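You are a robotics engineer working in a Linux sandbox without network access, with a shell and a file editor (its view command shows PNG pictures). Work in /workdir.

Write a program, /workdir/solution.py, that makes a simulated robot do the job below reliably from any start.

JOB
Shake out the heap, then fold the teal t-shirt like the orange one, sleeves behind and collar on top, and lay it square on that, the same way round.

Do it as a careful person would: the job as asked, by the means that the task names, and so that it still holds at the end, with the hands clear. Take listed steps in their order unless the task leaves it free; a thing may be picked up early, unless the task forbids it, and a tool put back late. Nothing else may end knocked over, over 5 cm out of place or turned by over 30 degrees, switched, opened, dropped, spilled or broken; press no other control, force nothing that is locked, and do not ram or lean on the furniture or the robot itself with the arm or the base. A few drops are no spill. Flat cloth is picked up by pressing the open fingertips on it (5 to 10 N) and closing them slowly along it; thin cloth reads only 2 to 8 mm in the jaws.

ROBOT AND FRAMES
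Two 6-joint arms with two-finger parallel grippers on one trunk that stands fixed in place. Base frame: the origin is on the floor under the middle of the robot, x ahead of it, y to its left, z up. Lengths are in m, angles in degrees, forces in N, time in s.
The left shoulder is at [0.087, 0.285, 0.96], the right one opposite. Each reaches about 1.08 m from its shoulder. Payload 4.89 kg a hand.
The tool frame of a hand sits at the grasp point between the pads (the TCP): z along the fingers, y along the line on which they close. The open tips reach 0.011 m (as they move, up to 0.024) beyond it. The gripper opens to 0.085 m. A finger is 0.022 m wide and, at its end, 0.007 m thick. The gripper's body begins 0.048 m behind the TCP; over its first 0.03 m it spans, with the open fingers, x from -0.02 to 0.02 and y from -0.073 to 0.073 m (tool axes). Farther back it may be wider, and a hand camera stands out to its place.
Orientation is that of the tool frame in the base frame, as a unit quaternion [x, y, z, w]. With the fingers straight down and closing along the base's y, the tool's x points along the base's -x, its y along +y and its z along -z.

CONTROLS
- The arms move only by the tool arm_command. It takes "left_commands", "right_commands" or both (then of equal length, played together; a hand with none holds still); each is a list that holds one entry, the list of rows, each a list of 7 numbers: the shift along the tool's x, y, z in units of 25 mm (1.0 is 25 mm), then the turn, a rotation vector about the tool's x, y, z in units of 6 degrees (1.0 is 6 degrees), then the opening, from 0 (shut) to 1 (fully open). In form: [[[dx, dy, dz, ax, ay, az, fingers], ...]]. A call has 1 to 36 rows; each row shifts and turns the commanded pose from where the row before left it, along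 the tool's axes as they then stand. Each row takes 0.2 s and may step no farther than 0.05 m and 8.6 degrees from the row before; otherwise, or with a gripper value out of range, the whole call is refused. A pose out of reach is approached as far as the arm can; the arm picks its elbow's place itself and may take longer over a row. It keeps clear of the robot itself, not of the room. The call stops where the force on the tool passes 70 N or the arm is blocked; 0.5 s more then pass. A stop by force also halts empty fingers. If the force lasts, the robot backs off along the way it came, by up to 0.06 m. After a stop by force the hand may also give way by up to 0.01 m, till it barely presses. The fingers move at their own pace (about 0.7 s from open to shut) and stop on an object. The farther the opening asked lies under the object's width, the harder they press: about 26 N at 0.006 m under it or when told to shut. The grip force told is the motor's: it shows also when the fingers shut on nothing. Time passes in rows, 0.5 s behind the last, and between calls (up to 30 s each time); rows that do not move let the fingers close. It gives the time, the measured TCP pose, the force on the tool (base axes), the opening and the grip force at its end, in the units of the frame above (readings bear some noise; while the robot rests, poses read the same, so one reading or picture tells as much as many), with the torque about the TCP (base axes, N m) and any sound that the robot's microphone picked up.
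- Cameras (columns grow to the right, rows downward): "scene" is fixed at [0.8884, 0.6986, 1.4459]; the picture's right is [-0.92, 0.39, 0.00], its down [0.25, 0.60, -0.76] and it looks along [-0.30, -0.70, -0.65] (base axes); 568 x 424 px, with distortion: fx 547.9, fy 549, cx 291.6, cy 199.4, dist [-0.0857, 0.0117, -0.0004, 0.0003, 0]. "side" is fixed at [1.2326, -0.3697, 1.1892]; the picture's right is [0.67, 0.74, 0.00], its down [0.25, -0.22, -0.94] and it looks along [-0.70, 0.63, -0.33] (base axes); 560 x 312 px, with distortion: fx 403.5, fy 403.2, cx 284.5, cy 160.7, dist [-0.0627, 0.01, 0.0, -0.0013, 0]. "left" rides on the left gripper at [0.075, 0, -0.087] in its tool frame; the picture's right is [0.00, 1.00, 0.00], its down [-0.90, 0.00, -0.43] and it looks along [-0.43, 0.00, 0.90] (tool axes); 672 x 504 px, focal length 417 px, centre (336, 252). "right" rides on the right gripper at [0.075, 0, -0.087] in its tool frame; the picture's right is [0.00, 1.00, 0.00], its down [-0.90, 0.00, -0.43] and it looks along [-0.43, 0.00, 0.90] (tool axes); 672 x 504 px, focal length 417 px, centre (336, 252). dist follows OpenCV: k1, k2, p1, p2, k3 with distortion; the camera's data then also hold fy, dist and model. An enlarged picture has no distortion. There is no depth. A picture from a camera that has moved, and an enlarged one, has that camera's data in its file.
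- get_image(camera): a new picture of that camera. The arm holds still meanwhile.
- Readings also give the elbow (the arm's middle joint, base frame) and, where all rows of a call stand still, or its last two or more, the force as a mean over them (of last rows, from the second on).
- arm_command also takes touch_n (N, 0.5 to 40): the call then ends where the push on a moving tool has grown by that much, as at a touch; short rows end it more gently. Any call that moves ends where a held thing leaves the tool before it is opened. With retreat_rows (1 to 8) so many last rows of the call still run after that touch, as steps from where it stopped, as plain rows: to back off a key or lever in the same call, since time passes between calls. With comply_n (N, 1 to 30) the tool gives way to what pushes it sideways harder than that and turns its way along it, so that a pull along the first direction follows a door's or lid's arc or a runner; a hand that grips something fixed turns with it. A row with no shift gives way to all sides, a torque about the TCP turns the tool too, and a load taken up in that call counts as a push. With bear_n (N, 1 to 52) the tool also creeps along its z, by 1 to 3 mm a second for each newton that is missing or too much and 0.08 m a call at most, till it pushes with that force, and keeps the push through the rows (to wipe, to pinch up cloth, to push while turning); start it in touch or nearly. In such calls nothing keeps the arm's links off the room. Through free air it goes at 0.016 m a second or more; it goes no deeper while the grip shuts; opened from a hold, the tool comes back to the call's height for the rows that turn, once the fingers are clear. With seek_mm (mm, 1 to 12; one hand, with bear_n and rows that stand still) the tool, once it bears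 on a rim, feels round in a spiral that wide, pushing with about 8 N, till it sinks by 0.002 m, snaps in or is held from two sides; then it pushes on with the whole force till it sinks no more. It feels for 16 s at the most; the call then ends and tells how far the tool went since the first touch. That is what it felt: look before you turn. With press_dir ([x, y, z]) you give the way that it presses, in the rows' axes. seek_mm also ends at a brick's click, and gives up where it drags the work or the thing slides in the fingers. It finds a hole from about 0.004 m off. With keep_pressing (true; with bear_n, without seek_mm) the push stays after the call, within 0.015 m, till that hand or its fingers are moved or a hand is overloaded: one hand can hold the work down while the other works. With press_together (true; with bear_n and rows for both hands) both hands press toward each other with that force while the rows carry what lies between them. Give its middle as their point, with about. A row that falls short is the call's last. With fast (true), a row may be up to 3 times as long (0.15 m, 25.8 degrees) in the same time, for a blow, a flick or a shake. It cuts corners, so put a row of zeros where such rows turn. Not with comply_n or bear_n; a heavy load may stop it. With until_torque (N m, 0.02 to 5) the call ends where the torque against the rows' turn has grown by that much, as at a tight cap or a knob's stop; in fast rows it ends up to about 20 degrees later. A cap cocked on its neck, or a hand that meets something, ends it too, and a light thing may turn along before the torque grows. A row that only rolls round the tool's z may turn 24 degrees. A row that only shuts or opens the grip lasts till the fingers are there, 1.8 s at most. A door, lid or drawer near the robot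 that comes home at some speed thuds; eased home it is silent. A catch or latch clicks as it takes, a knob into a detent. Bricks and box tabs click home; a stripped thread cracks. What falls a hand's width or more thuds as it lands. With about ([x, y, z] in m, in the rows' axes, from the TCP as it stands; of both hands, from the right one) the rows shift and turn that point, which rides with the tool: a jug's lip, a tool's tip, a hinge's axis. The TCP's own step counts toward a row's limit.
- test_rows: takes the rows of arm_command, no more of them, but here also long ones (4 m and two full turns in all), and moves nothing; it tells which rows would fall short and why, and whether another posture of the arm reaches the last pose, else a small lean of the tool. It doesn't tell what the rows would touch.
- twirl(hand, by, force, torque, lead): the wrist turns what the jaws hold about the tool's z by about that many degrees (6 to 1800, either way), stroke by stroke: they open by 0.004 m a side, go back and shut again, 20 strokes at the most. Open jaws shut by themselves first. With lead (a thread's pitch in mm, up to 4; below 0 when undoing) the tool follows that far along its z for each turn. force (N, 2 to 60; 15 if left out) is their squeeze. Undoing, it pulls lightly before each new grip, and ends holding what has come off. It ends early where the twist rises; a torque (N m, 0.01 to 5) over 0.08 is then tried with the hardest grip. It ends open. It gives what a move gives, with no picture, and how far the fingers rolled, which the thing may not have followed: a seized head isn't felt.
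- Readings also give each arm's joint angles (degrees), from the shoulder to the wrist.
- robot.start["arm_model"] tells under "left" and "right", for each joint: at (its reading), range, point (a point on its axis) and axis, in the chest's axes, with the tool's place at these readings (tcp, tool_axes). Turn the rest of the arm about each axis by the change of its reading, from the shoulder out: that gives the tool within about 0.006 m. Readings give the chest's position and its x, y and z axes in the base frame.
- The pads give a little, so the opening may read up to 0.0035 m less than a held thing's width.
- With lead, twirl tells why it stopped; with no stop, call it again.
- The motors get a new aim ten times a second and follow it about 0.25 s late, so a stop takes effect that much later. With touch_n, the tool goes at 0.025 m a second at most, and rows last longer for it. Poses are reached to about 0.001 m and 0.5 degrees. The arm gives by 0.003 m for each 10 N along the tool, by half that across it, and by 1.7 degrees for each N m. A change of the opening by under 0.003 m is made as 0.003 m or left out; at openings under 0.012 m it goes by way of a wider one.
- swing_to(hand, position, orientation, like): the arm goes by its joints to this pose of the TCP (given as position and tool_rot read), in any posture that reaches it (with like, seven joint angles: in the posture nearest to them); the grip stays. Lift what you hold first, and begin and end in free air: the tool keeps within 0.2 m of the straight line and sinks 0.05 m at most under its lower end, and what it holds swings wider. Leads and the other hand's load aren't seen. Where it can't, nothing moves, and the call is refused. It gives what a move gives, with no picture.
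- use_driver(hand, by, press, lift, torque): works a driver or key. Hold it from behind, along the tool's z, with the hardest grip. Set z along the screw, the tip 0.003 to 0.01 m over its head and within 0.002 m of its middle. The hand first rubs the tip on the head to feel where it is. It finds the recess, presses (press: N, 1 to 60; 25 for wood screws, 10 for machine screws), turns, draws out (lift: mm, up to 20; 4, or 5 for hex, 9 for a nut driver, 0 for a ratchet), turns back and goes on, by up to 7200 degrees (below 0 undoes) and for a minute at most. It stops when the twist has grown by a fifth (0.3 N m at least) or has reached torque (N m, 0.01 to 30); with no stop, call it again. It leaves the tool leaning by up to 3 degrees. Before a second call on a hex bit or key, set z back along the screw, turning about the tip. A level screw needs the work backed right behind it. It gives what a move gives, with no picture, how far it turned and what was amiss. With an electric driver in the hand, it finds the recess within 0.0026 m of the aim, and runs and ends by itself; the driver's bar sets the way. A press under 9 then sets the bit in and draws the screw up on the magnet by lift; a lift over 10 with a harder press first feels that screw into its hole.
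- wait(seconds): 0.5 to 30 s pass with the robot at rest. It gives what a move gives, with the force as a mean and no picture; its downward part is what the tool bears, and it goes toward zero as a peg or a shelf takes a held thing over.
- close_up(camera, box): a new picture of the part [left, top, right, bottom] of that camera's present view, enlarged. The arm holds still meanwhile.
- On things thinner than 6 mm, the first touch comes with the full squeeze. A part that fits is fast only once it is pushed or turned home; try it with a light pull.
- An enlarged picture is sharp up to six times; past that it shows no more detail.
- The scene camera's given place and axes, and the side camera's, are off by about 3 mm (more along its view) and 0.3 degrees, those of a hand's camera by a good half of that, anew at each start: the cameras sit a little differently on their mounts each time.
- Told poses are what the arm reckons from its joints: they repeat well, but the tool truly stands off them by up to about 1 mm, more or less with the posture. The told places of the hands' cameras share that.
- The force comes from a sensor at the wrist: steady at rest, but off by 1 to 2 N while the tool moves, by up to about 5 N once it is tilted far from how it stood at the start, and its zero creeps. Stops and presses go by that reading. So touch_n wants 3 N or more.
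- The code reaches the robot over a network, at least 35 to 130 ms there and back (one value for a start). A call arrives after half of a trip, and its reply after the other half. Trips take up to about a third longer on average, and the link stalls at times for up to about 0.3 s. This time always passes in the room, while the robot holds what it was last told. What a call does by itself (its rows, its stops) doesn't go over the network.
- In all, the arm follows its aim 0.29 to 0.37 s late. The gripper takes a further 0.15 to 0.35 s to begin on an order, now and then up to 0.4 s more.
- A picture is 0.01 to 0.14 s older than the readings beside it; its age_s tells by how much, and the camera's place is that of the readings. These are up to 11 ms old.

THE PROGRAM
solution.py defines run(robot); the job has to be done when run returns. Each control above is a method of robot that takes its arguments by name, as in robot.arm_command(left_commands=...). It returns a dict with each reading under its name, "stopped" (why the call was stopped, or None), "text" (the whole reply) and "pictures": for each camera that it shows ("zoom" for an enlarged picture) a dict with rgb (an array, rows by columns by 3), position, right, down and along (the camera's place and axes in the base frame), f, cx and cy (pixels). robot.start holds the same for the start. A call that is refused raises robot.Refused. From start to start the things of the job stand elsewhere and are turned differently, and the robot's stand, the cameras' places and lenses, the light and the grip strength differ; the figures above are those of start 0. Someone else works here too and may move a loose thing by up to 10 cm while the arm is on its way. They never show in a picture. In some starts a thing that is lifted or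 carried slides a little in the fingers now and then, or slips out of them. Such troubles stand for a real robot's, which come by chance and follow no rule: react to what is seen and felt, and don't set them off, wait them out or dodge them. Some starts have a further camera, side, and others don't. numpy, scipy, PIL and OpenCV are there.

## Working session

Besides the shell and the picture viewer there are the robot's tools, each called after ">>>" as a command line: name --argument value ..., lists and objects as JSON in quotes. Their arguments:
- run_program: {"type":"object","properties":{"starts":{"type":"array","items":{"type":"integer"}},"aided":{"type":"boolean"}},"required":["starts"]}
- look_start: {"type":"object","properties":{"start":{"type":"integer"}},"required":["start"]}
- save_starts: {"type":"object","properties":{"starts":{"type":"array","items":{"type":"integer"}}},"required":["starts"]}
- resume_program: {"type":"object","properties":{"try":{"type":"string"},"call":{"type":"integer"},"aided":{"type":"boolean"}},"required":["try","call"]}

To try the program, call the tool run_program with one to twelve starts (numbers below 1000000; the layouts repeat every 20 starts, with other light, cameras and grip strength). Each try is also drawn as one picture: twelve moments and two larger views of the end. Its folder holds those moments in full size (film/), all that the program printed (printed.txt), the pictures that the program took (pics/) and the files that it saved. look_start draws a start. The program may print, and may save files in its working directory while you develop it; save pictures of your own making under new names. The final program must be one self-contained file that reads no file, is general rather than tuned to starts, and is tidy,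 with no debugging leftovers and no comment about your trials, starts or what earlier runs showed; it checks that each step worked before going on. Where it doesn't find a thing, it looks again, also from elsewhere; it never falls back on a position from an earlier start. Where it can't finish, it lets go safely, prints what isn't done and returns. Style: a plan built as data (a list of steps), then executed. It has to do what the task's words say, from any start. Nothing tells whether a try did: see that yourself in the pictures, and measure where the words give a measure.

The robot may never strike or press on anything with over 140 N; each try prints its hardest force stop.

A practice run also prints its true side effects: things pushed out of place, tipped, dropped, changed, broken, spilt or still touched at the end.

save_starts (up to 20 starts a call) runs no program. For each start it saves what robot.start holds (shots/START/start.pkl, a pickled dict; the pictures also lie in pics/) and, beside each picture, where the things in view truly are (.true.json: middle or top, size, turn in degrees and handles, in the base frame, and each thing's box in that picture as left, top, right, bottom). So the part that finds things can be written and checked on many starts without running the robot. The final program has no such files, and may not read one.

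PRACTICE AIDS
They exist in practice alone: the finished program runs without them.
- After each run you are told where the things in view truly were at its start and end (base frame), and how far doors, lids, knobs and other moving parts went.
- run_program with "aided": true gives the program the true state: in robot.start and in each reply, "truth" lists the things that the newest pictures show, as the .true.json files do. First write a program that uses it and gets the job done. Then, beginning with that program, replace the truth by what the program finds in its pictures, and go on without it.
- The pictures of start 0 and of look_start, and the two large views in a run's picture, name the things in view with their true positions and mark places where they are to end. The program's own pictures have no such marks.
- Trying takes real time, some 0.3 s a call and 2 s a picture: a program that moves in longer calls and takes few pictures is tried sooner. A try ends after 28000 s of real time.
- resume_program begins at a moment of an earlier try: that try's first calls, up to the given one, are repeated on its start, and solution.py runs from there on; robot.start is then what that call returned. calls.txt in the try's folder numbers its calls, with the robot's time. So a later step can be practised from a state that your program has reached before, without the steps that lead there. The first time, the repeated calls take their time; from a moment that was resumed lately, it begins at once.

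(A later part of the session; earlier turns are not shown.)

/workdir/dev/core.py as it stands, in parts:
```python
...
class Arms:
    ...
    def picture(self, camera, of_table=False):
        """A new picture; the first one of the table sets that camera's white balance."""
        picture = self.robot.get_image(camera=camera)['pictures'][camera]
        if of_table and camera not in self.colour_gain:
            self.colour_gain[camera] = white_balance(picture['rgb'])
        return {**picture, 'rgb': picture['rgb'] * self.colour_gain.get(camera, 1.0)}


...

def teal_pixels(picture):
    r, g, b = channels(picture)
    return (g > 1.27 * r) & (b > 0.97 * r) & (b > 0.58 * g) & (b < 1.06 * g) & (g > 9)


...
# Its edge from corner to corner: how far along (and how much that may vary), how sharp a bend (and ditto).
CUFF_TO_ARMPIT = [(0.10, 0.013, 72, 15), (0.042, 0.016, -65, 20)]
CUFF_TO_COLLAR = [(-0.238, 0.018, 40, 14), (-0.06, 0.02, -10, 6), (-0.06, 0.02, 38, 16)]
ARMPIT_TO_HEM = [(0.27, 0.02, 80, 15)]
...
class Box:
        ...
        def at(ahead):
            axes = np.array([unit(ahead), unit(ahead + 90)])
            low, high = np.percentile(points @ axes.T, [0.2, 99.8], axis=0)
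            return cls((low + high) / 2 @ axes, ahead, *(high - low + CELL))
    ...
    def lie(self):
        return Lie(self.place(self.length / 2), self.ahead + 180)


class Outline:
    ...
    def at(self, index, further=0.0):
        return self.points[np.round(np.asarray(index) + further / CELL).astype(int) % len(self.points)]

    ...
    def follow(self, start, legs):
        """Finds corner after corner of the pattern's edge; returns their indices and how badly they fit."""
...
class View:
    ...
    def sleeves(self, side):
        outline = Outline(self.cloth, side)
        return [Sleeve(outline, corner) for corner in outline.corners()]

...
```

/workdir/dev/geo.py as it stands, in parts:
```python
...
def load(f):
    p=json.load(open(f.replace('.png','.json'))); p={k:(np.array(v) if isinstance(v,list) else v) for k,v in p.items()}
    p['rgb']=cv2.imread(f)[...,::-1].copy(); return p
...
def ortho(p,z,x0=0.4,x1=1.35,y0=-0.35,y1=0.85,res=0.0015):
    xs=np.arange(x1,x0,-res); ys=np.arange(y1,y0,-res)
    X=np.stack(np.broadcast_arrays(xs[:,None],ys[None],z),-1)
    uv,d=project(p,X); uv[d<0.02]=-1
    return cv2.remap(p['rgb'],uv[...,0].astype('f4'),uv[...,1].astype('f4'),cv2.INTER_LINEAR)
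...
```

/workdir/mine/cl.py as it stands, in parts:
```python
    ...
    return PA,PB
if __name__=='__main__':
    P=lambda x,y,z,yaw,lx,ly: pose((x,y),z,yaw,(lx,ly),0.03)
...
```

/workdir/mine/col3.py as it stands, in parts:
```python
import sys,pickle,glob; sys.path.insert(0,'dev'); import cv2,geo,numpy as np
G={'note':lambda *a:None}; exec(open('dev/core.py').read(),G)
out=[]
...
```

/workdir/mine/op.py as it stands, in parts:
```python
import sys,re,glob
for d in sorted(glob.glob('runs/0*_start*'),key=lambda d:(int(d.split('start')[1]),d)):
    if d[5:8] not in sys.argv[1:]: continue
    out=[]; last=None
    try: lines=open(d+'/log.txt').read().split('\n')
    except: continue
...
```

```bash
cd /workdir && cat > mine/lay.py <<'E'
"""all opening lays: the sleeve fits on both sides against the true corners"""
import sys,glob,re,ast,pickle; sys.path.insert(0,'dev'); import geo,cv2,numpy as np
G={'note':lambda *a:None,'__name__':'__main__'}; exec(open('dev/core.py').read(),G)
rec=[]
for d in sorted(glob.glob('runs/0*_start*')):
    if d[5:8] not in sys.argv[1].split(','): continue
    try: L=open(d+'/log.txt').read().split('\n')
    except: continue
    for i,l in enumerate(L):
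        m=re.match(r'(\d+) (\S+) PIC left (\[.*\])$',l)
        if m and 'look' in m[2] and i>2 and 'open_heap.let_go' in L[i-2] and m[3]!='[]':
            t=ast.literal_eval(m[3]); f=glob.glob(f'{d}/c{int(m[1]):03d}_*left.png')[0]
            ok=not any(x.startswith('TROUBLE') for x in L[i+1:i+4])
            nxt=[x for x in L[i+1:i+14] if 'fit' in x or x.startswith('TROUBLE')]
            rec.append((f,t,ok,nxt))
pickle.dump(rec,open('mine/lays.pkl','wb'))
for f,t,ok,nxt in rec:
    p=geo.load(f); p['rgb']=p['rgb']*G['white_balance'](p['rgb']); v=G['View'](p,G['teal_pixels'],.744)
    c=np.array(t[0])[:,:2]
    li=np.argmin(np.linalg.norm(c-[.88,.38],axis=1)); ri=np.argmin(np.linalg.norm(c-[.88,-.09],axis=1))
    out=[]
    for s in sorted(v.sleeves(1)+v.sleeves(-1),key=lambda s:s.misfit)[:2]:
        if s.misfit>16: continue
        cu=s.outline.at(s.cuff); dd=np.linalg.norm(c-cu,axis=1)
        out.append('s%+d m%.1f t%d cuff%s d%.2f@%d'%(s.lie.side,s.misfit,s.lie.turn,cu.round(2),dd.min(),dd.argmin()))
    print(f[5:].split('/')[0].replace('_start',' '),f.split('/')[-1][1:4],'ok ' if ok else 'BAD','L%s R%s'%('hhcc'[li],'hhcc'[ri]),'a%.3f'%v.area,' | '.join(out))
E
python3 mine/lay.py 013,014,018,023
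```

```text
013 0 033 ok  Lc Rh a0.057 s-1 m5.6 t-94 cuff[0.74 0.26] d0.01@2
013 1 033 ok  Lc Rh a0.108 s-1 m0.6 t-49 cuff[0.6  0.07] d0.01@2 | s+1 m14.8 t14 cuff[0.68 0.31] d0.18@3
013 10 033 ok  Lc Rh a0.097 s-1 m-0.7 t-51 cuff[0.61 0.08] d0.01@3 | s+1 m16.0 t12 cuff[0.7 0.3] d0.15@2
013 11 033 ok  Lc Rh a0.107 s-1 m0.3 t-50 cuff[0.62 0.07] d0.01@2 | s+1 m15.5 t14 cuff[0.71 0.31] d0.16@3
013 12 033 BAD Lc Rh a0.072 
013 12 066 ok  Lc Rh a0.104 s-1 m2.0 t-47 cuff[0.61 0.04] d0.01@2 | s+1 m13.2 t16 cuff[0.69 0.28] d0.21@0
013 16 033 ok  Lc Rh a0.069 s-1 m10.7 t-58 cuff[0.7  0.12] d0.01@3
013 19 034 ok  Lc Rh a0.100 s-1 m1.2 t-35 cuff[ 0.61 -0.05] d0.01@2
013 3 033 ok  Lc Rh a0.115 s-1 m1.4 t-47 cuff[0.58 0.05] d0.01@2 | s+1 m15.3 t84 cuff[0.68 0.03] d0.09@0
013 4 033 ok  Lc Rh a0.055 s-1 m11.7 t-81 cuff[0.74 0.24] d0.01@3 | s-1 m14.8 t7 cuff[ 0.93 -0.09] d0.06@0
013 6 033 ok  Lc Rh a0.085 s-1 m0.1 t-55 cuff[0.61 0.09] d0.01@3 | s+1 m7.8 t9 cuff[0.72 0.31] d0.17@2
013 7 033 ok  Lc Rh a0.101 s-1 m0.9 t-31 cuff[ 0.63 -0.05] d0.01@2 | s+1 m15.9 t33 cuff[0.64 0.2 ] d0.10@0
013 8 025 ok  Lc Rh a0.111 s-1 m0.5 t-41 cuff[0.62 0.02] d0.01@3
014 11 025 ok  Lc Rh a0.114 s-1 m1.1 t-41 cuff[0.61 0.  ] d0.01@2 | s+1 m13.6 t24 cuff[0.66 0.25] d0.19@0
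014 14 025 ok  Lc Rh a0.107 s-1 m1.9 t-45 cuff[0.61 0.05] d0.01@2 | s+1 m14.3 t18 cuff[0.68 0.29] d0.17@0
014 15 025 ok  Lc Rh a0.100 s-1 m0.3 t-36 cuff[ 0.65 -0.01] d0.01@2 | s+1 m15.1 t28 cuff[0.68 0.23] d0.12@0
014 17 033 BAD Lc Rh a0.041 
014 17 066 BAD Lc Rh a0.063 
014 17 083 BAD Lh Rc a0.083 
014 17 116 BAD Lh Rc a0.067 s+1 m13.1 t65 cuff[0.69 0.14] d0.01@3
014 17 149 ok  Lc Rh a0.101 s-1 m3.5 t-47 cuff[0.61 0.04] d0.01@2 | s+1 m15.0 t16 cuff[0.69 0.27] d0.21@3
014 18 033 BAD Lc Rh a0.060 s-1 m7.2 t-26 cuff[ 0.78 -0.03] d0.01@1 | s+1 m9.2 t31 cuff[0.8  0.19] d0.09@3
014 18 066 BAD Lc Rh a0.040 s-1 m13.7 t164 cuff[0.93 0.35] d0.09@2
014 18 106 ok  Lc Rh a0.088 s-1 m1.3 t-64 cuff[0.63 0.12] d0.01@3 | s+1 m9.6 t0 cuff[0.78 0.33] d0.17@2
014 19 033 ok  Lc Rh a0.100 s-1 m1.1 t-36 cuff[ 0.67 -0.04] d0.01@2 | s+1 m14.6 t27 cuff[0.7  0.21] d0.10@0
014 2 025 ok  Lc Rh a0.106 s-1 m0.3 t-41 cuff[0.62 0.03] d0.01@2 | s+1 m12.8 t22 cuff[0.67 0.27] d0.18@0
014 4 025 BAD Lc Rh a0.092 s-1 m11.2 t-66 cuff[0.63 0.15] d0.01@2
014 4 042 ok  Lc Rh a0.103 s-1 m0.1 t-36 cuff[ 0.64 -0.02] d0.01@3 | s+1 m15.5 t28 cuff[0.67 0.23] d0.20@1
014 6 033 BAD Lc Rh a0.058 s-1 m13.8 t-43 cuff[0.77 0.14] d0.10@3
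014 6 050 ok  Lc Rh a0.111 s-1 m10.3 t-38 cuff[0.61 0.04] d0.04@2 | s+1 m13.2 t22 cuff[0.64 0.28] d0.22@2
014 7 025 ok  Lc Rh a0.095 s-1 m1.2 t-35 cuff[ 0.67 -0.03] d0.01@2 | s+1 m16.0 t28 cuff[0.69 0.22] d0.11@0
014 8 033 BAD Lc Rh a0.073 s-1 m1.5 t-65 cuff[0.66 0.15] d0.00@3 | s+1 m15.2 t71 cuff[0.74 0.09] d0.10@3
014 8 050 ok  Lc Rh a0.104 s-1 m2.1 t-39 cuff[0.63 0.02] d0.01@2
014 9 025 ok  Lc Rh a0.106 s-1 m0.0 t-46 cuff[0.6  0.05] d0.01@2 | s+1 m11.0 t18 cuff[0.67 0.28] d0.18@0
018 10 025 BAD Lc Rh a0.067 
018 10 042 BAD Lh Rc a0.116 s+1 m1.8 t35 cuff[0.6  0.29] d0.01@2
018 10 067 BAD Lc Rh a0.046 s+1 m15.2 t82 cuff[0.63 0.06] d0.06@2
018 10 092 BAD Lc Rh a0.094 
018 10 125 BAD Lh Rc a0.106 s+1 m3.5 t37 cuff[0.62 0.27] d0.02@3 | s-1 m15.9 t-94 cuff[0.69 0.28] d0.07@1
018 10 150 ok  Lc Rh a0.108 s-1 m0.4 t-36 cuff[ 0.64 -0.02] d0.01@2 | s+1 m15.5 t28 cuff[0.67 0.22] d0.12@0
018 11 025 ok  Lc Rh a0.113 s-1 m0.3 t-41 cuff[0.62 0.01] d0.01@2 | s+1 m12.6 t23 cuff[0.67 0.25] d0.18@0
018 14 025 ok  Lc Rh a0.109 s-1 m0.9 t-41 cuff[0.61 0.02] d0.02@2 | s+1 m12.6 t22 cuff[0.66 0.27] d0.19@0
018 15 025 ok  Lc Rh a0.108 s-1 m2.5 t-43 cuff[0.61 0.03] d0.01@2 | s+1 m14.3 t20 cuff[0.67 0.27] d0.18@0
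018 15 070 BAD Lc Rh a0.096 
018 15 087 ok  Lc Rh a0.114 s-1 m0.8 t-40 cuff[0.62 0.01] d0.01@3 | s+1 m15.8 t24 cuff[0.66 0.25] d0.24@1
018 17 025 ok  Lc Rh a0.120 s-1 m-0.4 t-39 cuff[0.61 0.01] d0.01@3 | s+1 m0.5 t-42 cuff[0.96 0.42] d0.02@2
018 18 025 ok  Lc Rh a0.117 s-1 m-0.4 t-41 cuff[0.6  0.02] d0.01@3 | s+1 m11.8 t22 cuff[0.65 0.26] d0.23@1
018 19 025 ok  Lc Rh a0.101 s-1 m1.3 t-43 cuff[0.62 0.03] d0.01@2 | s+1 m14.3 t21 cuff[0.68 0.27] d0.14@0
018 2 033 ok  Lc Rh a0.094 s-1 m0.8 t-29 cuff[ 0.67 -0.07] d0.01@2 | s+1 m15.8 t36 cuff[0.67 0.18] d0.09@0
018 2 075 ok  Lc Rh a0.109 s-1 m5.3 t-44 cuff[0.6  0.05] d0.01@3 | s+1 m14.0 t18 cuff[0.66 0.29] d0.23@1
018 4 025 ok  Lc Rh a0.114 s-1 m1.1 t-37 cuff[0.61 0.01] d0.01@3 | s+1 m3.9 t-49 cuff[0.96 0.38] d0.03@2
018 7 025 ok  Lc Rh a0.106 s-1 m1.0 t-42 cuff[0.61 0.02] d0.01@2 | s+1 m15.0 t22 cuff[0.67 0.26] d0.17@0
018 8 033 BAD Lc Rh a0.075 s-1 m11.0 t-57 cuff[0.72 0.2 ] d0.00@3 | s+1 m11.1 t11 cuff[0.8  0.39] d0.01@2
018 8 058 BAD Lc Rh a0.099 
018 8 075 ok  Lc Rh a0.114 s-1 m2.3 t-44 cuff[0.6  0.03] d0.01@3 | s+1 m13.0 t20 cuff[0.67 0.27] d0.20@1
018 9 033 ok  Lc Rh a0.111 s-1 m0.6 t-34 cuff[ 0.61 -0.03] d0.01@2 | s+1 m13.4 t30 cuff[0.63 0.22] d0.17@0
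023 20 025 ok  Lc Rh a0.116 s-1 m-0.0 t-37 cuff[0.62 0.  ] d0.01@3 | s+1 m15.3 t26 cuff[0.65 0.25] d0.24@3
023 21 025 ok  Lc Rh a0.118 s-1 m0.5 t-33 cuff[ 0.62 -0.03] d0.01@3 | s+1 m11.0 t-37 cuff[0.9  0.39] d0.02@2
023 23 025 ok  Lc Rh a0.120 s-1 m0.1 t-39 cuff[0.61 0.  ] d0.01@3 | s+1 m0.9 t-45 cuff[0.97 0.4 ] d0.02@2
023 25 040 ok  Lc Rh a0.084 s-1 m2.2 t-22 cuff[ 0.67 -0.12] d0.01@2 | s+1 m8.7 t-24 cuff[0.88 0.33] d0.02@3
023 25 076 ok  Lc Rh a0.094 s-1 m1.4 t-45 cuff[0.63 0.  ] d0.01@2
023 26 025 ok  Lc Rh a0.120 s-1 m0.1 t-38 cuff[ 0.61 -0.  ] d0.01@3 | s+1 m0.5 t-41 cuff[0.95 0.41] d0.01@2
023 28 025 ok  Lc Rh a0.123 s-1 m0.4 t-38 cuff[0.6 0. ] d0.01@3 | s+1 m0.9 t-44 cuff[0.96 0.41] d0.02@2
023 28 100 ok  Lc Rh a0.112 s-1 m0.2 t-43 cuff[0.6  0.02] d0.01@3 | s+1 m15.5 t20 cuff[0.67 0.26] d0.20@1
023 29 025 BAD Lc Rh a0.053 s-1 m13.0 t-56 cuff[0.71 0.09] d0.01@0
023 29 042 BAD Lh Rc a0.112 s+1 m1.3 t36 cuff[0.62 0.29] d0.02@3 | s-1 m13.5 t-27 cuff[0.65 0.04] d0.15@1
023 29 067 BAD Lh Rc a0.077 s+1 m6.8 t39 cuff[0.68 0.29] d0.01@3
023 29 084 BAD Lc Rh a0.065 
023 29 101 BAD Lh Rc a0.098 s+1 m0.5 t49 cuff[0.62 0.24] d0.01@3
023 29 118 BAD Lc Rc a0.124 
023 29 135 ok  Lh Rc a0.108 s+1 m-0.1 t39 cuff[0.61 0.28] d0.01@3 | s-1 m12.4 t-24 cuff[0.66 0.04] d0.15@1
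023 29 168 BAD Lc Rh a0.079 
023 30 025 ok  Lc Rh a0.111 s-1 m-0.5 t-33 cuff[ 0.62 -0.02] d0.01@3 | s+1 m14.2 t30 cuff[0.64 0.22] d0.15@1
023 30 082 BAD Lc Rh a0.067 
023 30 099 ok  Lc Rh a0.107 s-1 m7.4 t-39 cuff[0.61 0.02] d0.02@3
023 32 033 ok  Lc Rh a0.101 s-1 m0.3 t-49 cuff[0.6  0.06] d0.01@3 | s+1 m14.9 t15 cuff[0.68 0.29] d0.22@2
023 33 025 BAD Lc Rh a0.096 s+1 m15.2 t12 cuff[0.73 0.28] d0.20@3
023 33 050 BAD Lh Rc a0.094 s-1 m15.9 t-5 cuff[ 0.75 -0.04] d0.14@3
023 33 067 BAD Lc Rh a0.053 
023 33 084 BAD Lh Rc a0.084 s+1 m1.0 t60 cuff[0.65 0.16] d0.01@2 | s-1 m9.3 t-6 cuff[ 0.77 -0.05] d0.13@3
023 33 101 BAD Lc Rh a0.073 s-1 m15.0 t-41 cuff[ 0.7  -0.03] d0.01@3
023 33 126 BAD Lh Rc a0.097 
023 33 150 BAD Lc Rc a0.069 
023 33 167 ok  Lh Rc a0.110 s+1 m0.1 t41 cuff[0.6  0.28] d0.01@3 | s-1 m11.5 t-23 cuff[0.66 0.04] d0.17@1
023 34 025 ok  Lc Rh a0.104 s-1 m3.9 t-47 cuff[0.63 0.05] d0.01@2 | s+1 m12.9 t16 cuff[0.71 0.29] d0.20@0
023 36 025 ok  Lc Rh a0.122 s-1 m1.0 t-36 cuff[ 0.6  -0.01] d0.01@3 | s+1 m13.6 t26 cuff[0.63 0.24] d0.23@1
```

```bash
cd /workdir && cat > mine/lay2.py <<'E'
import sys,pickle; sys.path.insert(0,'dev'); import geo,cv2,numpy as np
rec=pickle.load(open('mine/lays.pkl','rb')); ims=[]; W=320; res=.74/W
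for f,t,ok,nxt in rec:
    if ok or f[5:8] not in ('018','023','014'): continue
    c=np.array(t[0])[:,:2]
    li=np.argmin(np.linalg.norm(c-[.88,.38],axis=1)); ri=np.argmin(np.linalg.norm(c-[.88,-.09],axis=1))
    if li<2: continue
    im=geo.ortho(geo.load(f),.745,.52,1.04,-.22,.52,res)[...,::-1].copy()
    for k,p in enumerate(list(c)+[t[1][:2]]):
        q=(int((.52-p[1])/res),int((1.04-p[0])/res)); cv2.circle(im,q,3,[(0,0,255),(0,0,255),(255,0,0),(255,0,0),(0,255,255)][k],-1)
    cv2.putText(im,f[5:].split('/')[0].replace('_start',' ')+' '+f.split('/')[-1][1:4],(2,12),0,.45,(0,0,255),1); ims.append(im)
while len(ims)%5: ims.append(ims[0]*0)
cv2.imwrite('mine/m.png',np.vstack([np.hstack(ims[i:i+5]) for i in range(0,len(ims),5)]))
E
python3 mine/lay2.py
```

```text
(no output)
```

View /workdir/mine/m.png

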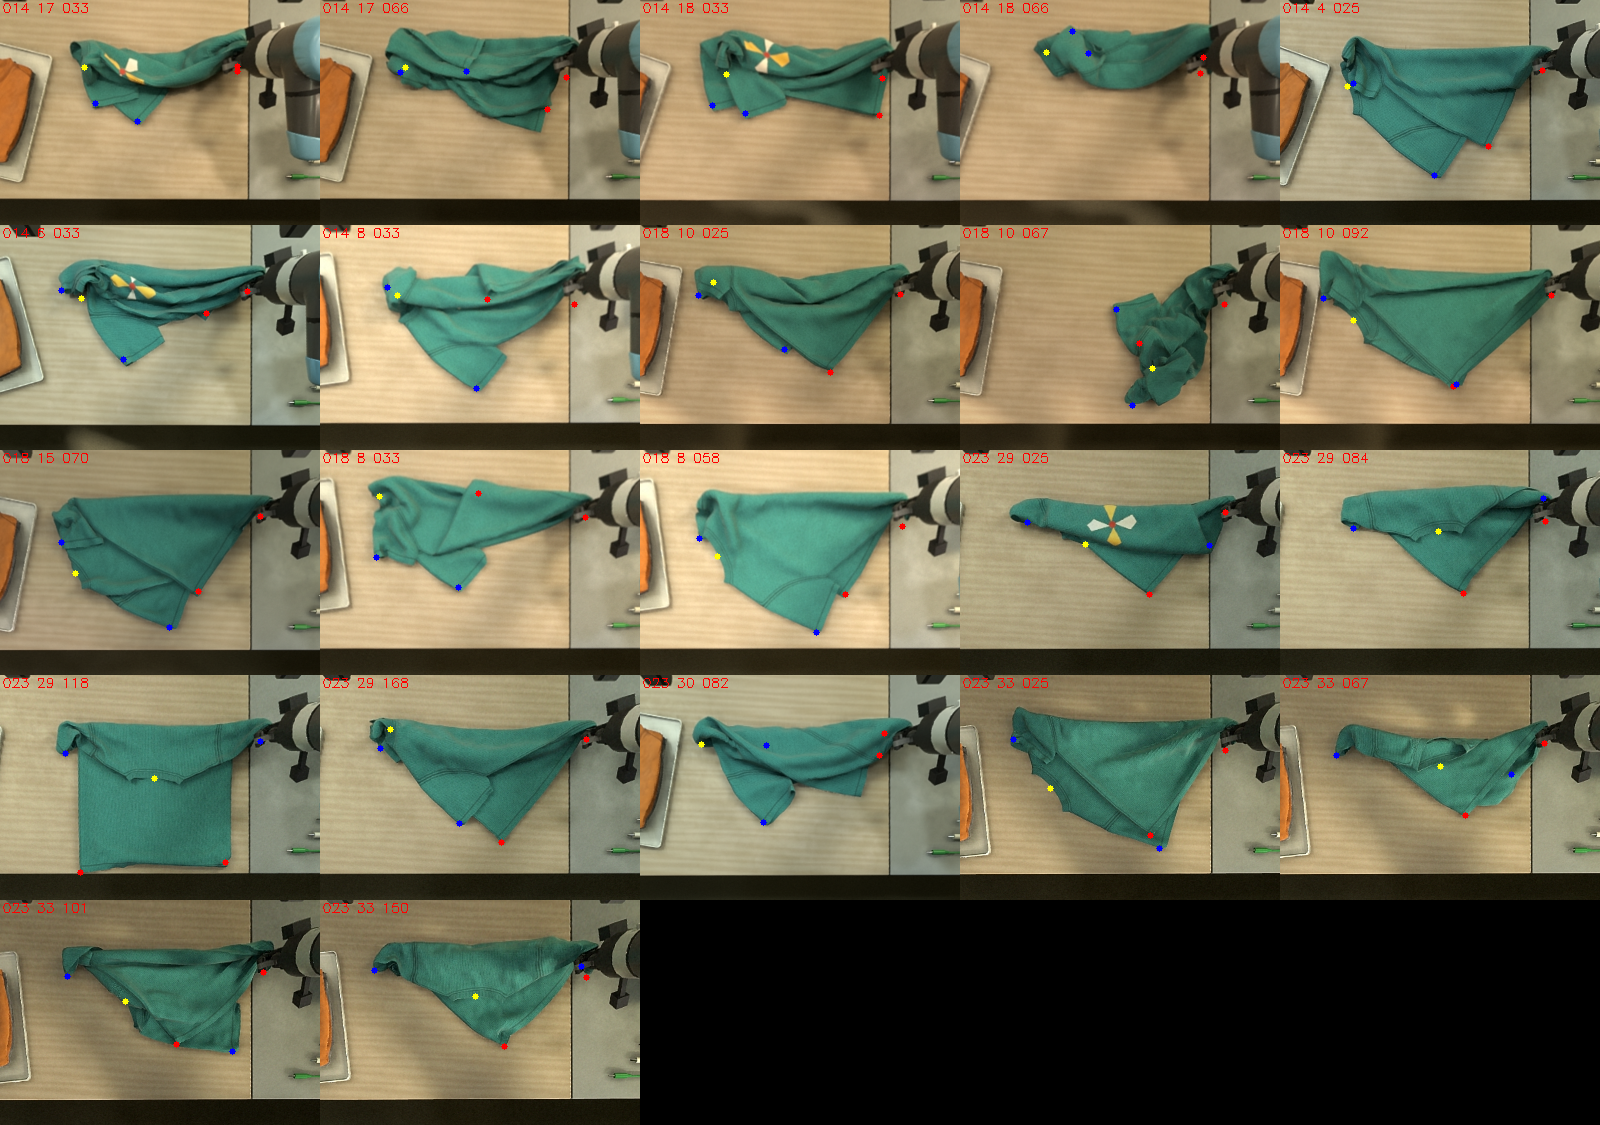

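```bash
cd /workdir && cat > mine/lay3.py <<'E'
import sys,pickle; sys.path.insert(0,'dev'); import geo,cv2,numpy as np
G={'note':lambda *a:None,'__name__':'__main__'}; exec(open('dev/core.py').read(),G)
rec=pickle.load(open('mine/lays.pkl','rb'))
for f,t,ok,nxt in rec:
    p=geo.load(f); p['rgb']=p['rgb']*G['white_balance'](p['rgb']); v=G['View'](p,G['teal_pixels'],.744)
    c=np.array(t[0])[:,:2]
    li=np.argmin(np.linalg.norm(c-[.88,.38],axis=1)); ri=np.argmin(np.linalg.norm(c-[.88,-.09],axis=1))
    out=[]
    for s in v.sleeves(1)+v.sleeves(-1):
        o=s.outline
        (_,_),under=o.follow(s.cuff,G['CUFF_TO_ARMPIT']); _,over=o.follow(s.cuff,G['CUFF_TO_COLLAR']); corner=s.misfit-under-over
        cu=o.at(s.cuff); dd=np.linalg.norm(c-cu,axis=1)
        if cu[0]>.75: continue
        out.append((over+corner+.35*under,'s%+d c%.1f o%.1f u%.1f t%d x%.2f d%.2f@%d'%(s.lie.side,corner,over,under,s.lie.turn,cu[0],dd.min(),dd.argmin())))
    out.sort()
    if ok and out[0][0]<2: continue
    print(f[5:].split('/')[0].replace('_start',' '),f.split('/')[-1][1:4],'ok ' if ok else 'BAD','L%s R%s'%('hhcc'[li],'hhcc'[ri]),'a%.3f'%v.area,' | '.join('%.1f %s'%o for o in out[:2]))
E
python3 mine/lay3.py
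```

```text
013 0 033 ok  Lc Rh a0.057 5.1 s-1 c0.6 o4.2 u0.8 t-94 x0.74 d0.01@2 | 14.7 s+1 c0.4 o9.7 u13.1 t49 x0.74 d0.01@2
013 12 033 BAD Lc Rh a0.072 14.2 s+1 c1.6 o6.3 u18.0 t63 x0.70 d0.01@3 | 25.8 s-1 c1.7 o17.7 u18.0 t-69 x0.70 d0.01@3
013 4 033 ok  Lc Rh a0.055 11.7 s-1 c1.6 o10.1 u-0.0 t-81 x0.74 d0.01@3 | 18.6 s+1 c1.6 o13.8 u9.3 t53 x0.74 d0.01@3
014 17 033 BAD Lc Rh a0.041 
014 17 066 BAD Lc Rh a0.063 12.1 s-1 c0.0 o7.1 u14.1 t-43 x0.74 d0.05@1 | 28.2 s+1 c0.0 o21.8 u18.0 t106 x0.74 d0.05@1
014 17 083 BAD Lh Rc a0.083 10.6 s+1 c5.1 o1.3 u12.3 t68 x0.70 d0.01@2 | 13.1 s-1 c0.2 o7.5 u15.5 t-68 x0.67 d0.04@0
014 17 116 BAD Lh Rc a0.067 2.3 s+1 c0.0 o-3.6 u16.7 t65 x0.69 d0.01@3 | 13.4 s-1 c0.0 o7.1 u18.0 t-64 x0.69 d0.01@3
014 18 033 BAD Lc Rh a0.060 
014 18 066 BAD Lc Rh a0.040 
014 4 025 BAD Lc Rh a0.092 4.9 s-1 c0.8 o0.8 u9.7 t-66 x0.63 d0.01@2 | 17.7 s+1 c0.7 o10.7 u18.0 t69 x0.63 d0.01@2
014 6 033 BAD Lc Rh a0.058 15.5 s+1 c1.5 o8.2 u16.4 t57 x0.72 d0.01@3 | 22.7 s-1 c1.5 o21.1 u0.1 t-79 x0.72 d0.01@3
014 6 050 ok  Lc Rh a0.111 3.4 s-1 c0.1 o-0.4 u10.6 t-38 x0.61 d0.04@2 | 7.8 s+1 c0.9 o4.1 u8.2 t22 x0.64 d0.22@2
014 8 033 BAD Lc Rh a0.073 1.4 s-1 c0.9 o0.5 u0.1 t-65 x0.66 d0.00@3 | 9.2 s+1 c0.5 o5.5 u9.2 t71 x0.74 d0.10@3
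018 10 025 BAD Lc Rh a0.067 10.2 s+1 c2.6 o1.5 u17.3 t74 x0.71 d0.01@1 | 15.3 s-1 c2.7 o6.4 u18.0 t-53 x0.71 d0.01@1
018 10 042 BAD Lh Rc a0.116 0.7 s+1 c0.1 o-0.1 u1.8 t35 x0.60 d0.01@2 | 9.6 s+1 c4.1 o1.2 u12.2 t99 x0.70 d0.18@0
018 10 067 BAD Lc Rh a0.046 9.6 s+1 c2.2 o4.3 u8.7 t82 x0.63 d0.06@2 | 16.8 s-1 c0.1 o12.4 u12.3 t241 x0.63 d0.02@2
018 10 092 BAD Lc Rh a0.094 9.4 s-1 c3.3 o-0.1 u18.0 t-55 x0.67 d0.01@1 | 10.7 s-1 c3.5 o0.9 u18.0 t-52 x0.68 d0.01@3
018 10 125 BAD Lh Rc a0.106 1.9 s+1 c0.8 o0.3 u2.5 t37 x0.62 d0.02@3 | 7.8 s-1 c0.6 o2.8 u12.5 t-25 x0.65 d0.21@1
018 15 025 ok  Lc Rh a0.108 2.1 s-1 c1.5 o0.3 u0.7 t-43 x0.61 d0.01@2 | 6.5 s+1 c1.6 o0.8 u11.9 t20 x0.67 d0.18@0
018 15 070 BAD Lc Rh a0.096 4.5 s+1 c0.2 o-2.0 u18.0 t11 x0.72 d0.11@3 | 8.0 s-1 c0.4 o1.9 u16.6 t-54 x0.63 d0.01@2
018 8 033 BAD Lc Rh a0.075 8.5 s-1 c1.6 o5.4 u3.9 t-57 x0.72 d0.00@3 | 18.0 s+1 c1.6 o12.5 u10.8 t60 x0.72 d0.00@3
018 8 058 BAD Lc Rh a0.099 6.7 s+1 c2.2 o-1.3 u16.5 t7 x0.74 d0.11@3 | 9.6 s-1 c0.2 o3.2 u18.0 t-57 x0.62 d0.01@2
018 8 075 ok  Lc Rh a0.114 2.0 s-1 c0.2 o1.6 u0.4 t-44 x0.60 d0.01@3 | 5.5 s+1 c1.4 o0.0 u11.5 t20 x0.67 d0.20@1
023 29 025 BAD Lc Rh a0.053 6.2 s-1 c0.0 o2.6 u10.4 t-56 x0.71 d0.01@0 | 9.3 s+1 c0.0 o3.0 u18.0 t69 x0.71 d0.01@0
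023 29 042 BAD Lh Rc a0.112 0.5 s+1 c0.2 o-0.2 u1.4 t36 x0.62 d0.02@3 | 6.3 s-1 c1.1 o1.3 u11.1 t-27 x0.65 d0.15@1
023 29 067 BAD Lh Rc a0.077 6.3 s-1 c1.2 o-0.3 u15.2 t-29 x0.71 d0.11@1 | 6.5 s+1 c0.0 o6.3 u0.5 t39 x0.68 d0.01@3
023 29 084 BAD Lc Rh a0.065 5.2 s+1 c0.5 o-1.6 u18.0 t70 x0.72 d0.01@0 | 14.0 s-1 c0.4 o7.7 u16.8 t-55 x0.72 d0.01@0
023 29 101 BAD Lh Rc a0.098 0.4 s+1 c0.4 o-0.1 u0.2 t49 x0.62 d0.01@3 | 7.6 s-1 c1.0 o2.1 u13.0 t-15 x0.70 d0.15@1
023 29 118 BAD Lc Rc a0.124 7.4 s-1 c0.0 o1.0 u18.0 t-106 x0.59 d0.00@0 | 12.1 s-1 c0.7 o5.1 u18.0 t-22 x0.60 d0.01@1
023 29 168 BAD Lc Rh a0.079 7.3 s+1 c0.0 o1.0 u18.0 t73 x0.66 d0.01@0 | 11.1 s-1 c1.0 o3.8 u18.0 t-68 x0.70 d0.01@2
023 30 082 BAD Lc Rh a0.067 17.3 s-1 c1.1 o13.0 u9.0 t-79 x0.70 d0.01@2 | 21.4 s+1 c1.1 o14.1 u18.0 t46 x0.70 d0.01@2
023 30 099 ok  Lc Rh a0.107 4.9 s-1 c0.8 o2.7 u3.9 t-39 x0.61 d0.02@3 | 12.2 s+1 c1.8 o7.4 u8.6 t0 x0.73 d0.15@2
023 33 025 BAD Lc Rh a0.096 6.5 s-1 c0.4 o0.4 u16.2 t-48 x0.64 d0.01@2 | 9.7 s+1 c0.4 o3.1 u17.5 t84 x0.64 d0.01@2
023 33 050 BAD Lh Rc a0.094 6.6 s+1 c1.0 o-0.7 u18.0 t61 x0.63 d0.01@2 | 15.0 s-1 c1.0 o7.7 u18.0 t-76 x0.63 d0.01@2
023 33 067 BAD Lc Rh a0.053 7.3 s+1 c0.2 o0.8 u18.0 t68 x0.72 d0.00@1 | 7.8 s-1 c0.2 o1.4 u18.0 t-52 x0.72 d0.00@1
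023 33 084 BAD Lh Rc a0.084 0.0 s+1 c0.2 o-0.8 u1.5 t60 x0.65 d0.01@2 | 15.4 s-1 c0.3 o8.8 u18.0 t-76 x0.66 d0.01@2
023 33 101 BAD Lc Rh a0.073 7.7 s-1 c0.2 o3.6 u11.2 t-41 x0.70 d0.01@3 | 12.5 s+1 c0.2 o6.0 u18.0 t97 x0.70 d0.01@3
023 33 126 BAD Lh Rc a0.097 6.8 s+1 c0.8 o-0.4 u18.0 t79 x0.68 d0.15@1 | 7.0 s+1 c0.9 o-0.2 u18.0 t37 x0.64 d0.01@3
023 33 150 BAD Lc Rc a0.069 8.4 s+1 c0.3 o1.8 u18.0 t70 x0.71 d0.01@0 | 9.4 s-1 c0.2 o2.9 u18.0 t-55 x0.71 d0.01@0
```

```bash
cd /workdir && grep -n -B6 -A12 "TROUBLE" runs/023_start30/log.txt | cut -c1-260 | head -60; grep -n -B3 -A2 "TROUBLE" runs/023_start25/log.txt | cut -c1-420 | head -40;  grep -n -B22 -A2 "TROUBLE" runs/023_start28/log.txt | cut -c1-220 | head -40
```

```text
73-54 see_folded.look PIC left [[[0.753, 0.347, 0.761], [0.645, 0.327, 0.764], [0.756, 0.265, 0.745], [0.693, 0.262, 0.758]], [0.704, 0.356, 0.742], 0.781, 0.27]
74-    box [0.704, 0.238, 94.0, 0.241, 0.209, 0.954]
75-55 142.8/1754 turn_to_edge.come_down | L 770,244,768 o78.3 F-1,0,2 | R 640,189,768 o78.3 F0,0,2 
76-56 150.2/1932 run.turn_to_edge | L 635,47,764 o76.0 F3,-1,5 | R 688,-75,746 o87.6 F2,0,8 
77-    short 0.027 7.3, 129.8, 60.5, -101.6] / right_elbow: [0.3721, -0.3681, 1.2441] / left joints allow a turn about the tool's z of: [120.0, -220.0] / right joints allow a turn about the tool's z of: [270.0, -70.0] / chest position: [-0.0002, 0.0, 0.96] / c
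78-57 151.8/1960 run.turn_to_edge | L 635,48,857 o84.7 F0,0,-1 | R 687,-74,855 o85.3 F-1,0,-1 stopped in row 4 (right hand): the held thing left the tool; the commanded pose is now the measured one
79:TROUBLE Trouble('stopped in row 4 (right hand): the held thing left the tool; the commanded pose is now the measured one')
80-58 154.0/1965 come_clear.let_go | L 633,54,944 o60.0 F0,0,-1 | R 687,-75,855 o85.3 F-2,0,-1 
81-59 156.1/1968 pick_up.look | L 656,160,1314 o85.3 F-1,-1,-1 | R 549,-200,1000 o85.3 F-1,0,0 
82-60 pick_up.look PIC left [[[0.541, 0.044, 0.725], [0.561, -0.072, 0.756], [0.617, 0.04, 0.745], [0.616, -0.025, 0.761]], [0.553, -0.014, 0.705], 0.783, 0.24]
83-61 158.4/1971 open_heap.pick_up | L 603,321,1163 o85.3 F3,-2,-3 | R 550,-199,1000 o85.3 F0,0,0 
84-62 160.8/1980 pinch.come_down | L 603,321,1162 o85.3 F4,-1,-3 | R 672,-26,788 o42.0 F0,0,1 
85-63 171.5/2223 pick_up.pinch | L 603,321,1162 o85.3 F4,-2,-3 | R 675,-25,774 o7.2 F-3,1,8 
86-    short 0.014 2 / right_gripper_force: 2.8 / right_joint angles: [22.2, 46.3, 0.0, 81.0, 127.3, 90.0, -10.5] / right_elbow: [0.3422, -0.298, 1.253] / right joints allow a turn about the tool's z of: [180.0, -160.0] / chest position: [-0.0001, 0.0, 0.96] /
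87-64 174.7/2272 open_heap.hang_from | L 605,321,1160 o85.3 F3,-2,-3 | R 758,49,1477 o2.0 F-2,1,-2 
88-65 open_heap.take_lowest PIC left [[[0.712, 0.055, 1.278], [0.714, 0.015, 1.287], [0.788, 0.051, 1.133], [0.785, 0.158, 1.15]], [0.859, 0.07, 1.085], 1.484, 0.15]
89-    tip [0.838 0.096 1.115]
90-66 176.4/2287 open_heap.take_lowest | L 605,166,1157 o85.3 F4,-2,-3 | R 759,49,1477 o2.0 F-3,1,-2 
91-67 open_heap.take_lowest PIC left [[[0.694, 0.045, 1.287], [0.7, 0.005, 1.296], [0.746, 0.043, 1.138], [0.74, 0.145, 1.152]], [0.812, 0.063, 1.079], 1.483, 0.14]
--
107-    length 0.459
108-79 199.2/2533 carry.both | L 883,363,790 o3.2 F1,-1,0 | R 885,-82,789 o3.5 F-2,1,0 
109-80 201.4/2558 open_heap.let_go | L 867,363,874 o49.9 F2,-1,-1 | R 885,-82,789 o3.5 F-1,1,0 
110-81 203.4/2577 see_sleeve.look | L 656,161,1316 o85.3 F-1,0,0 | R 885,-82,789 o3.5 F-1,1,0 
111-82 see_sleeve.look PIC left [[[0.853, -0.033, 0.765], [0.905, -0.046, 0.785], [0.7, 0.235, 0.744], [0.877, 0.228, 0.741]], [0.88, 0.378, 0.743], 0.827, 0.37]
112-    fit None none area 0.067 print 0
113:TROUBLE Trouble('no sleeve lies free')
114-83 205.8/2599 pick_up.let_go | L 656,161,1316 o85.3 F0,-1,1 | R 869,-87,873 o49.6 F-1,0,0 
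115-84 207.3/2607 pick_up.look | L 655,160,1315 o85.3 F-1,0,0 | R 550,-200,1002 o84.7 F0,0,0 
116-85 pick_up.look PIC left [[[0.84, -0.034, 0.742], [0.911, -0.051, 0.763], [0.7, 0.235, 0.744], [0.877, 0.228, 0.741]], [0.88, 0.378, 0.743], 0.801, 0.38]
117-86 209.7/2611 open_heap.pick_up | L 655,160,1315 o85.3 F0,1,0 | R 660,-101,1159 o84.7 F-2,0,-2 
118-87 212.4/2618 pinch.come_down | L 730,227,767 o42.3 F0,0,1 | R 660,-101,1160 o84.7 F-2,0,-2 
119-88 216.6/2663 pick_up.pinch | L 733,227,766 o3.5 F-2,0,7 | R 660,-101,1160 o84.7 F-2,0,-2 
120-89 219.8/2705 open_heap.hang_from | L 743,200,1476 o3.5 F4,-4,-4 | R 660,-103,1161 o84.7 F-2,0,-2 
121-90 open_heap.take_lowest PIC right [[[0.739, 0.15, 0.975], [0.748, 0.18, 1.142], [0.758, 0.198, 1.444], [0.819, 0.261, 1.015]], [0.726, 0.18, 1.258], 1.495, 0.09]
122-    tip [0.755 0.197 0.982]
123-91 221.3/2722 open_heap.take_lowest | L 743,200,1477 o3.5 F4,-3,-5 | R 625,47,1024 o84.7 F-1,0,-1 
124-92 open_heap.take_lowest PIC right [[[0.739, 0.149, 0.976], [0.749, 0.181, 1.142], [0.759, 0.199, 1.444], [0.827, 0.261, 1.016]], [0.726, 0.185, 1.258], 1.495, 0.1]
125-93 222.8/2737 open_heap.take_lowest | L 743,200,1477 o3.5 F4,-3,-4 | R 577,104,1023 o84.7 F-2,0,-1 
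--
167-126 329.3/3524 pinch.come_down | L 918,309,768 o42.0 F0,0,0 | R 864,-60,766 o42.3 F-1,0,0 
168-127 338.5/3592 pinch_side.pinch | L 918,306,766 o3.2 F0,2,7 | R 864,-57,767 o6.1 F-1,0,6 
169-128 342.0/3616 carry.both | L 822,313,1261 o3.2 F0,-1,0 | R 821,-40,1204 o5.2 F-1,1,0 
170-129 344.8/3628 shake_and_lay.lift_line | L 822,313,1260 o3.2 F0,-4,-1 | R 820,-89,1203 o5.2 F-1,4,0 
171-    span 0.355 0.404
172-130 347.4/3643 carry.both | L 859,315,1265 o2.9 F1,-4,-1 | R 859,-82,1208 o5.2 F-1,2,1 
173:TROUBLE TimeUp()
54-    fit ([0.67, 0.148], -23, -1) 2.2 area 0.084 print 0
55-41 63.2/959 pinch.come_down | L 684,6,980 o51.2 F0,0,0 | R 887,-10,790 o3.8 F0,0,0 
56-    short 0.222 8 / right_gripper_force: 9.1 / right_joint angles: [17.8, 62.3, 0.0, 56.9, 144.5, 89.0, -1.8] / right_elbow: [0.416, -0.299, 1.1579] / left joints allow a turn about the tool's z of: [80.0, 0.0] / chest position: [0.0, -0.0, 0.9599] / chest axes: [[1.0, -0.0001, -0.0001], [0.0001, 1.0, 0.0], [0.0001, 0.0, 1.0]]
57:TROUBLE Trouble('a hand did not get where it was sent')
58-42 65.3/984 come_clear.let_go | L 683,6,1068 o85.1 F0,0,0 | R 886,-10,790 o3.8 F-1,0,0 
59-43 67.4/1009 pick_up.let_go | L 683,6,1068 o85.1 F0,0,0 | R 871,-16,854 o49.9 F-1,0,0 
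--
65-48 83.0/1143 pick_up.pinch | L 683,89,768 o8.3 F-2,1,8 | R 660,-100,1159 o85.1 F4,4,0 
66-49 85.5/1187 open_heap.hang_from | L 715,150,1269 o0.0 F1,-2,-1 | R 660,-102,1159 o85.1 F5,5,0 stopped in row 10 (left hand): the held thing left the tool; the commanded pose is now the measured one
67-    short 0.218 [170.0, -170.0] / right joints allow a turn about the tool's z of: [230.0, -110.0] / chest position: [0.0, 0.0001, 0.9599] / chest axes: [[1.0, 0.0001, 0.0], [-0.0001, 1.0, -0.0001], [0.0, 0.0001, 1.0]] / stopped in row 10 (left hand): the held thing left the tool; the commanded pose is now the measured one
68:TROUBLE Trouble('stopped in row 10 (left hand): the held thing left the tool; the commanded pose is now the measured one')
69-50 87.7/1203 come_clear.let_go | L 687,159,1343 o60.2 F1,-2,-1 | R 660,-102,1159 o85.1 F5,5,0 
70-51 89.8/1205 pick_up.look | L 655,159,1315 o85.1 F0,0,0 | R 550,-201,1000 o85.1 F-1,0,1 
--
181-136 339.4/3522 fold_hem_up.pinch | L 820,-83,768 o6.7 F-1,1,7 | R 654,-85,770 o3.5 F-2,1,6 
182-137 343.4/3581 carry.both | L 806,317,785 o4.5 F-2,2,-1 | R 638,311,779 o3.2 F-2,-2,0 
183-138 345.5/3596 fold_over.let_go | L 806,337,867 o30.4 F-2,2,-2 | R 615,311,859 o30.1 F-1,-1,0 
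184:TROUBLE TimeUp()
69-54 138.8/1682 carry.both | L 820,340,1192 o4.0 F0,0,0 | R 822,-36,1202 o3.6 F0,0,-1 
70-55 140.8/1700 shake_and_lay.lift_line | L 820,339,1192 o4.0 F0,-2,0 | R 821,-59,1203 o3.6 F0,2,-1 stopped in row 7 (right hand): the force on the tool changed by as much as was asked; the commanded pose now lies on th
71-    span 0.372 0.397
72-56 143.1/1726 carry.both | L 858,339,1197 o4.0 F0,-1,0 | R 859,-51,1208 o3.6 F0,2,-1 
73-57 147.9/1783 carry.both | L 598,336,773 o3.6 F0,1,1 | R 586,-52,774 o3.6 F1,1,-1 
74-58 150.2/1807 draw_out.let_go | L 572,336,852 o30.1 F-1,2,0 | R 561,-51,853 o30.4 F1,0,-1 
75-59 153.4/1811 see_sleeve.look | L 656,160,1314 o85.1 F0,0,1 | R 550,-200,1000 o85.1 F0,0,-1 
76-60 see_sleeve.look PIC left [[[0.607, -0.066, 0.749], [0.842, -0.044, 0.742], [0.94, 0.246, 0.741], [0.725, 0.274, 0.759]], [0.7, 0.382, 0.742], 0.772, 0.75]
77-    fit ([0.709, 0.387], -92, 1) 11.7 area 0.137 print 625
78-    flat 1.2 [0.451 0.007 0.007]
79-    fit ([0.709, 0.387], -92, 1) 11.7 area 0.137 print 625
80-    flat 1.2 [0.451 0.007 0.007]
81-61 157.2/1834 pinch.come_down | L 816,343,767 o41.9 F0,0,0 | R 817,-49,768 o41.9 F0,0,0 
82-62 166.2/1951 pinch_side.pinch | L 816,341,767 o6.8 F-1,2,8 | R 817,-46,767 o3.6 F-1,-2,7 
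83-63 168.3/1978 carry.both | L 820,342,1178 o3.6 F0,0,-1 | R 821,-50,1164 o3.6 F-1,0,-1 
84-64 171.0/2001 fold_first_side.lift_line | L 820,340,1178 o3.6 F0,-2,0 | R 821,-88,1163 o3.6 F0,2,-1 stopped in row 10 (right hand): the force on the tool changed by as much as was asked; the commanded pose now lies on
85-    span 0.392 0.431
86-65 175.5/2102 carry.both | L 607,342,779 o3.6 F-1,2,0 | R 622,-81,776 o3.6 F2,1,-1 
87-66 177.7/2128 draw_out.let_go | L 581,343,857 o30.4 F-2,2,0 | R 596,-81,855 o30.4 F1,0,-1 
88-67 180.0/2131 see_sleeve.look | L 655,161,1316 o85.1 F0,0,0 | R 550,-200,1000 o85.1 F-1,0,-1 
89-68 see_sleeve.look PIC left [[[0.845, -0.093, 0.742], [0.655, -0.069, 0.747], [0.764, 0.287, 0.75], [0.8, 0.221, 0.745]], [0.719, 0.369, 0.746], 0.777, 0.67]
90-    fit None none area 0.124 print 0
91:TROUBLE Trouble('no sleeve lies free')
92-69 181.1/2133 pick_up.look | L 656,161,1314 o85.1 F0,0,0 | R 550,-200,1000 o85.1 F-1,0,-1 
93-70 pick_up.look PIC left [[[0.845, -0.093, 0.742], [0.655, -0.069, 0.747], [0.764, 0.287, 0.75], [0.8, 0.221, 0.745]], [0.719, 0.369, 0.746], 0.777, 0.67]
--
163-123 309.6/3354 carry.both | L 859,315,1266 o3.6 F0,0,0 | R 858,-69,1208 o4.0 F-1,1,0 
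164-124 314.5/3391 carry.both | L 528,315,786 o3.6 F-1,1,0 | R 585,-70,776 o4.0 F2,1,-1 
165-125 316.6/3404 draw_out.let_go | L 503,315,864 o30.4 F-2,2,0 | R 559,-69,855 o30.1 F1,-1,-1 
166-126 319.2/3415 see_sleeve.look | L 657,161,1316 o84.8 F0,0,0 | R 551,-200,1000 o85.1 F0,-1,0 
167-127 see_sleeve.look PIC left [[[0.556, -0.101, 0.73], [0.874, -0.077, 0.742], [0.973, 0.254, 0.741], [0.57, 0.257, 0.63]], [0.717, 0.368, 0.742], 0.766, 0.86]
168-    fit ([0.717, 0.379], -92, 1) 3.6 area 0.157 print 868
169-    flat 0.3 [0.466 0.005 0.008]
170-    fit ([0.717, 0.379], -92, 1) 3.6 area 0.157 print 868
171-    flat 0.3 [0.466 0.005 0.008]
172-128 322.1/3422 pinch.come_down | L 832,328,765 o41.9 F0,0,1 | R 823,-68,767 o41.9 F0,0,0 
173-129 331.0/3494 pinch_side.pinch | L 833,325,766 o3.6 F-1,2,8 | R 824,-66,767 o8.5 F0,-3,7 
174-130 333.2/3510 carry.both | L 819,342,1178 o3.6 F0,0,0 | R 821,-53,1164 o3.6 F0,-1,-1 
175-131 335.9/3525 fold_first_side.lift_line | L 819,340,1178 o3.6 F0,-2,0 | R 820,-96,1164 o3.6 F0,1,0 stopped in row 11 (right hand): the force on the tool changed by as much as was asked; the commanded pose now lies o
176-    span 0.396 0.438
```

```bash
cd /workdir && grep -h -A1 -B1 "run.turn_to_edge" runs/0{18,23}_start*/log.txt | grep -E "come_down|run.turn" | cut -c1-130 | awk 'NR%3!=0' | head -60; ls runs/023_start30/film; cat runs/023_start30/calls.txt | sed -n 54,60p | cut -c1-200
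```

```text
55 146.2/1836 turn_to_edge.come_down | L 773,242,767 o78.4 F0,0,1 | R 649,184,766 o78.4 F-1,2,1 
56 154.2/2015 run.turn_to_edge | L 637,46,763 o78.4 F2,-1,5 | R 687,-80,752 o83.2 F-2,-1,10 
73 196.5/2207 turn_to_edge.come_down | L 794,242,767 o78.4 F0,0,1 | R 659,200,768 o78.4 F0,-2,1 
74 204.6/2375 run.turn_to_edge | L 632,46,763 o79.2 F2,-1,5 | R 684,-79,750 o85.6 F3,-1,8 
55 139.6/1659 turn_to_edge.come_down | L 782,244,766 o78.5 F0,0,2 | R 653,191,766 o78.5 F0,-3,2 
56 147.4/1854 run.turn_to_edge | L 632,45,763 o78.0 F2,-1,5 | R 683,-81,754 o82.8 F-1,-1,7 
73 194.9/2376 turn_to_edge.come_down | L 768,246,767 o78.4 F-1,0,2 | R 638,198,769 o76.8 F0,0,0 
74 202.3/2538 run.turn_to_edge | L 639,46,763 o79.2 F2,-1,6 | R 694,-74,743 o85.2 F2,2,8 
55 142.8/1754 turn_to_edge.come_down | L 770,244,768 o78.3 F-1,0,2 | R 640,189,768 o78.3 F0,0,2 
56 150.2/1932 run.turn_to_edge | L 635,47,764 o76.0 F3,-1,5 | R 688,-75,746 o87.6 F2,0,8 
81 217.4/2604 turn_to_edge.come_down | L 783,237,768 o78.3 F1,-1,2 | R 652,184,769 o78.3 F1,2,1 
82 225.4/2753 run.turn_to_edge | L 635,46,762 o78.8 F2,-2,5 | R 688,-76,748 o86.3 F-1,1,7 
64 167.2/2117 turn_to_edge.come_down | L 771,242,766 o78.0 F0,0,2 | R 643,193,767 o78.8 F4,2,0 
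65 175.6/2334 run.turn_to_edge | L 640,46,762 o78.5 F2,0,4 | R 696,-77,746 o84.0 F3,0,13 
55 136.3/1606 turn_to_edge.come_down | L 792,248,767 o78.3 F2,0,1 | R 663,203,770 o78.3 F-3,1,0 
56 143.6/1776 run.turn_to_edge | L 642,46,762 o78.8 F4,0,5 | R 696,-79,753 o82.9 F1,1,7 
00_0s.png
01_18s.png
02_37s.png
03_54s.png
04_81s.png
05_99s.png
06_139s.png
07_172s.png
08_206s.png
09_248s.png
10_298s.png
11_347s.png
54 139.2 s get_image
55 142.8 s arm_command
56 150.2 s arm_command
57 151.8 s arm_command
58 154.0 s arm_command
59 156.1 s arm_command
60 156.2 s get_image
```

```bash
cd /workdir && python3 - <<'E'
import cv2,numpy as np,glob
fs=['runs/023_start30/c054_see_folded.look_left.png','runs/023_start30/c060_pick_up.look_left.png',glob.glob('runs/023_start28/c060*png')[0],glob.glob('runs/023_start28/c068*png')[0]]
ims=[cv2.imread(f) for f in fs]
cv2.imwrite('mine/m.png',np.vstack([np.hstack(ims[:2]),np.hstack(ims[2:])]))
E
```

```text
(no output)
```

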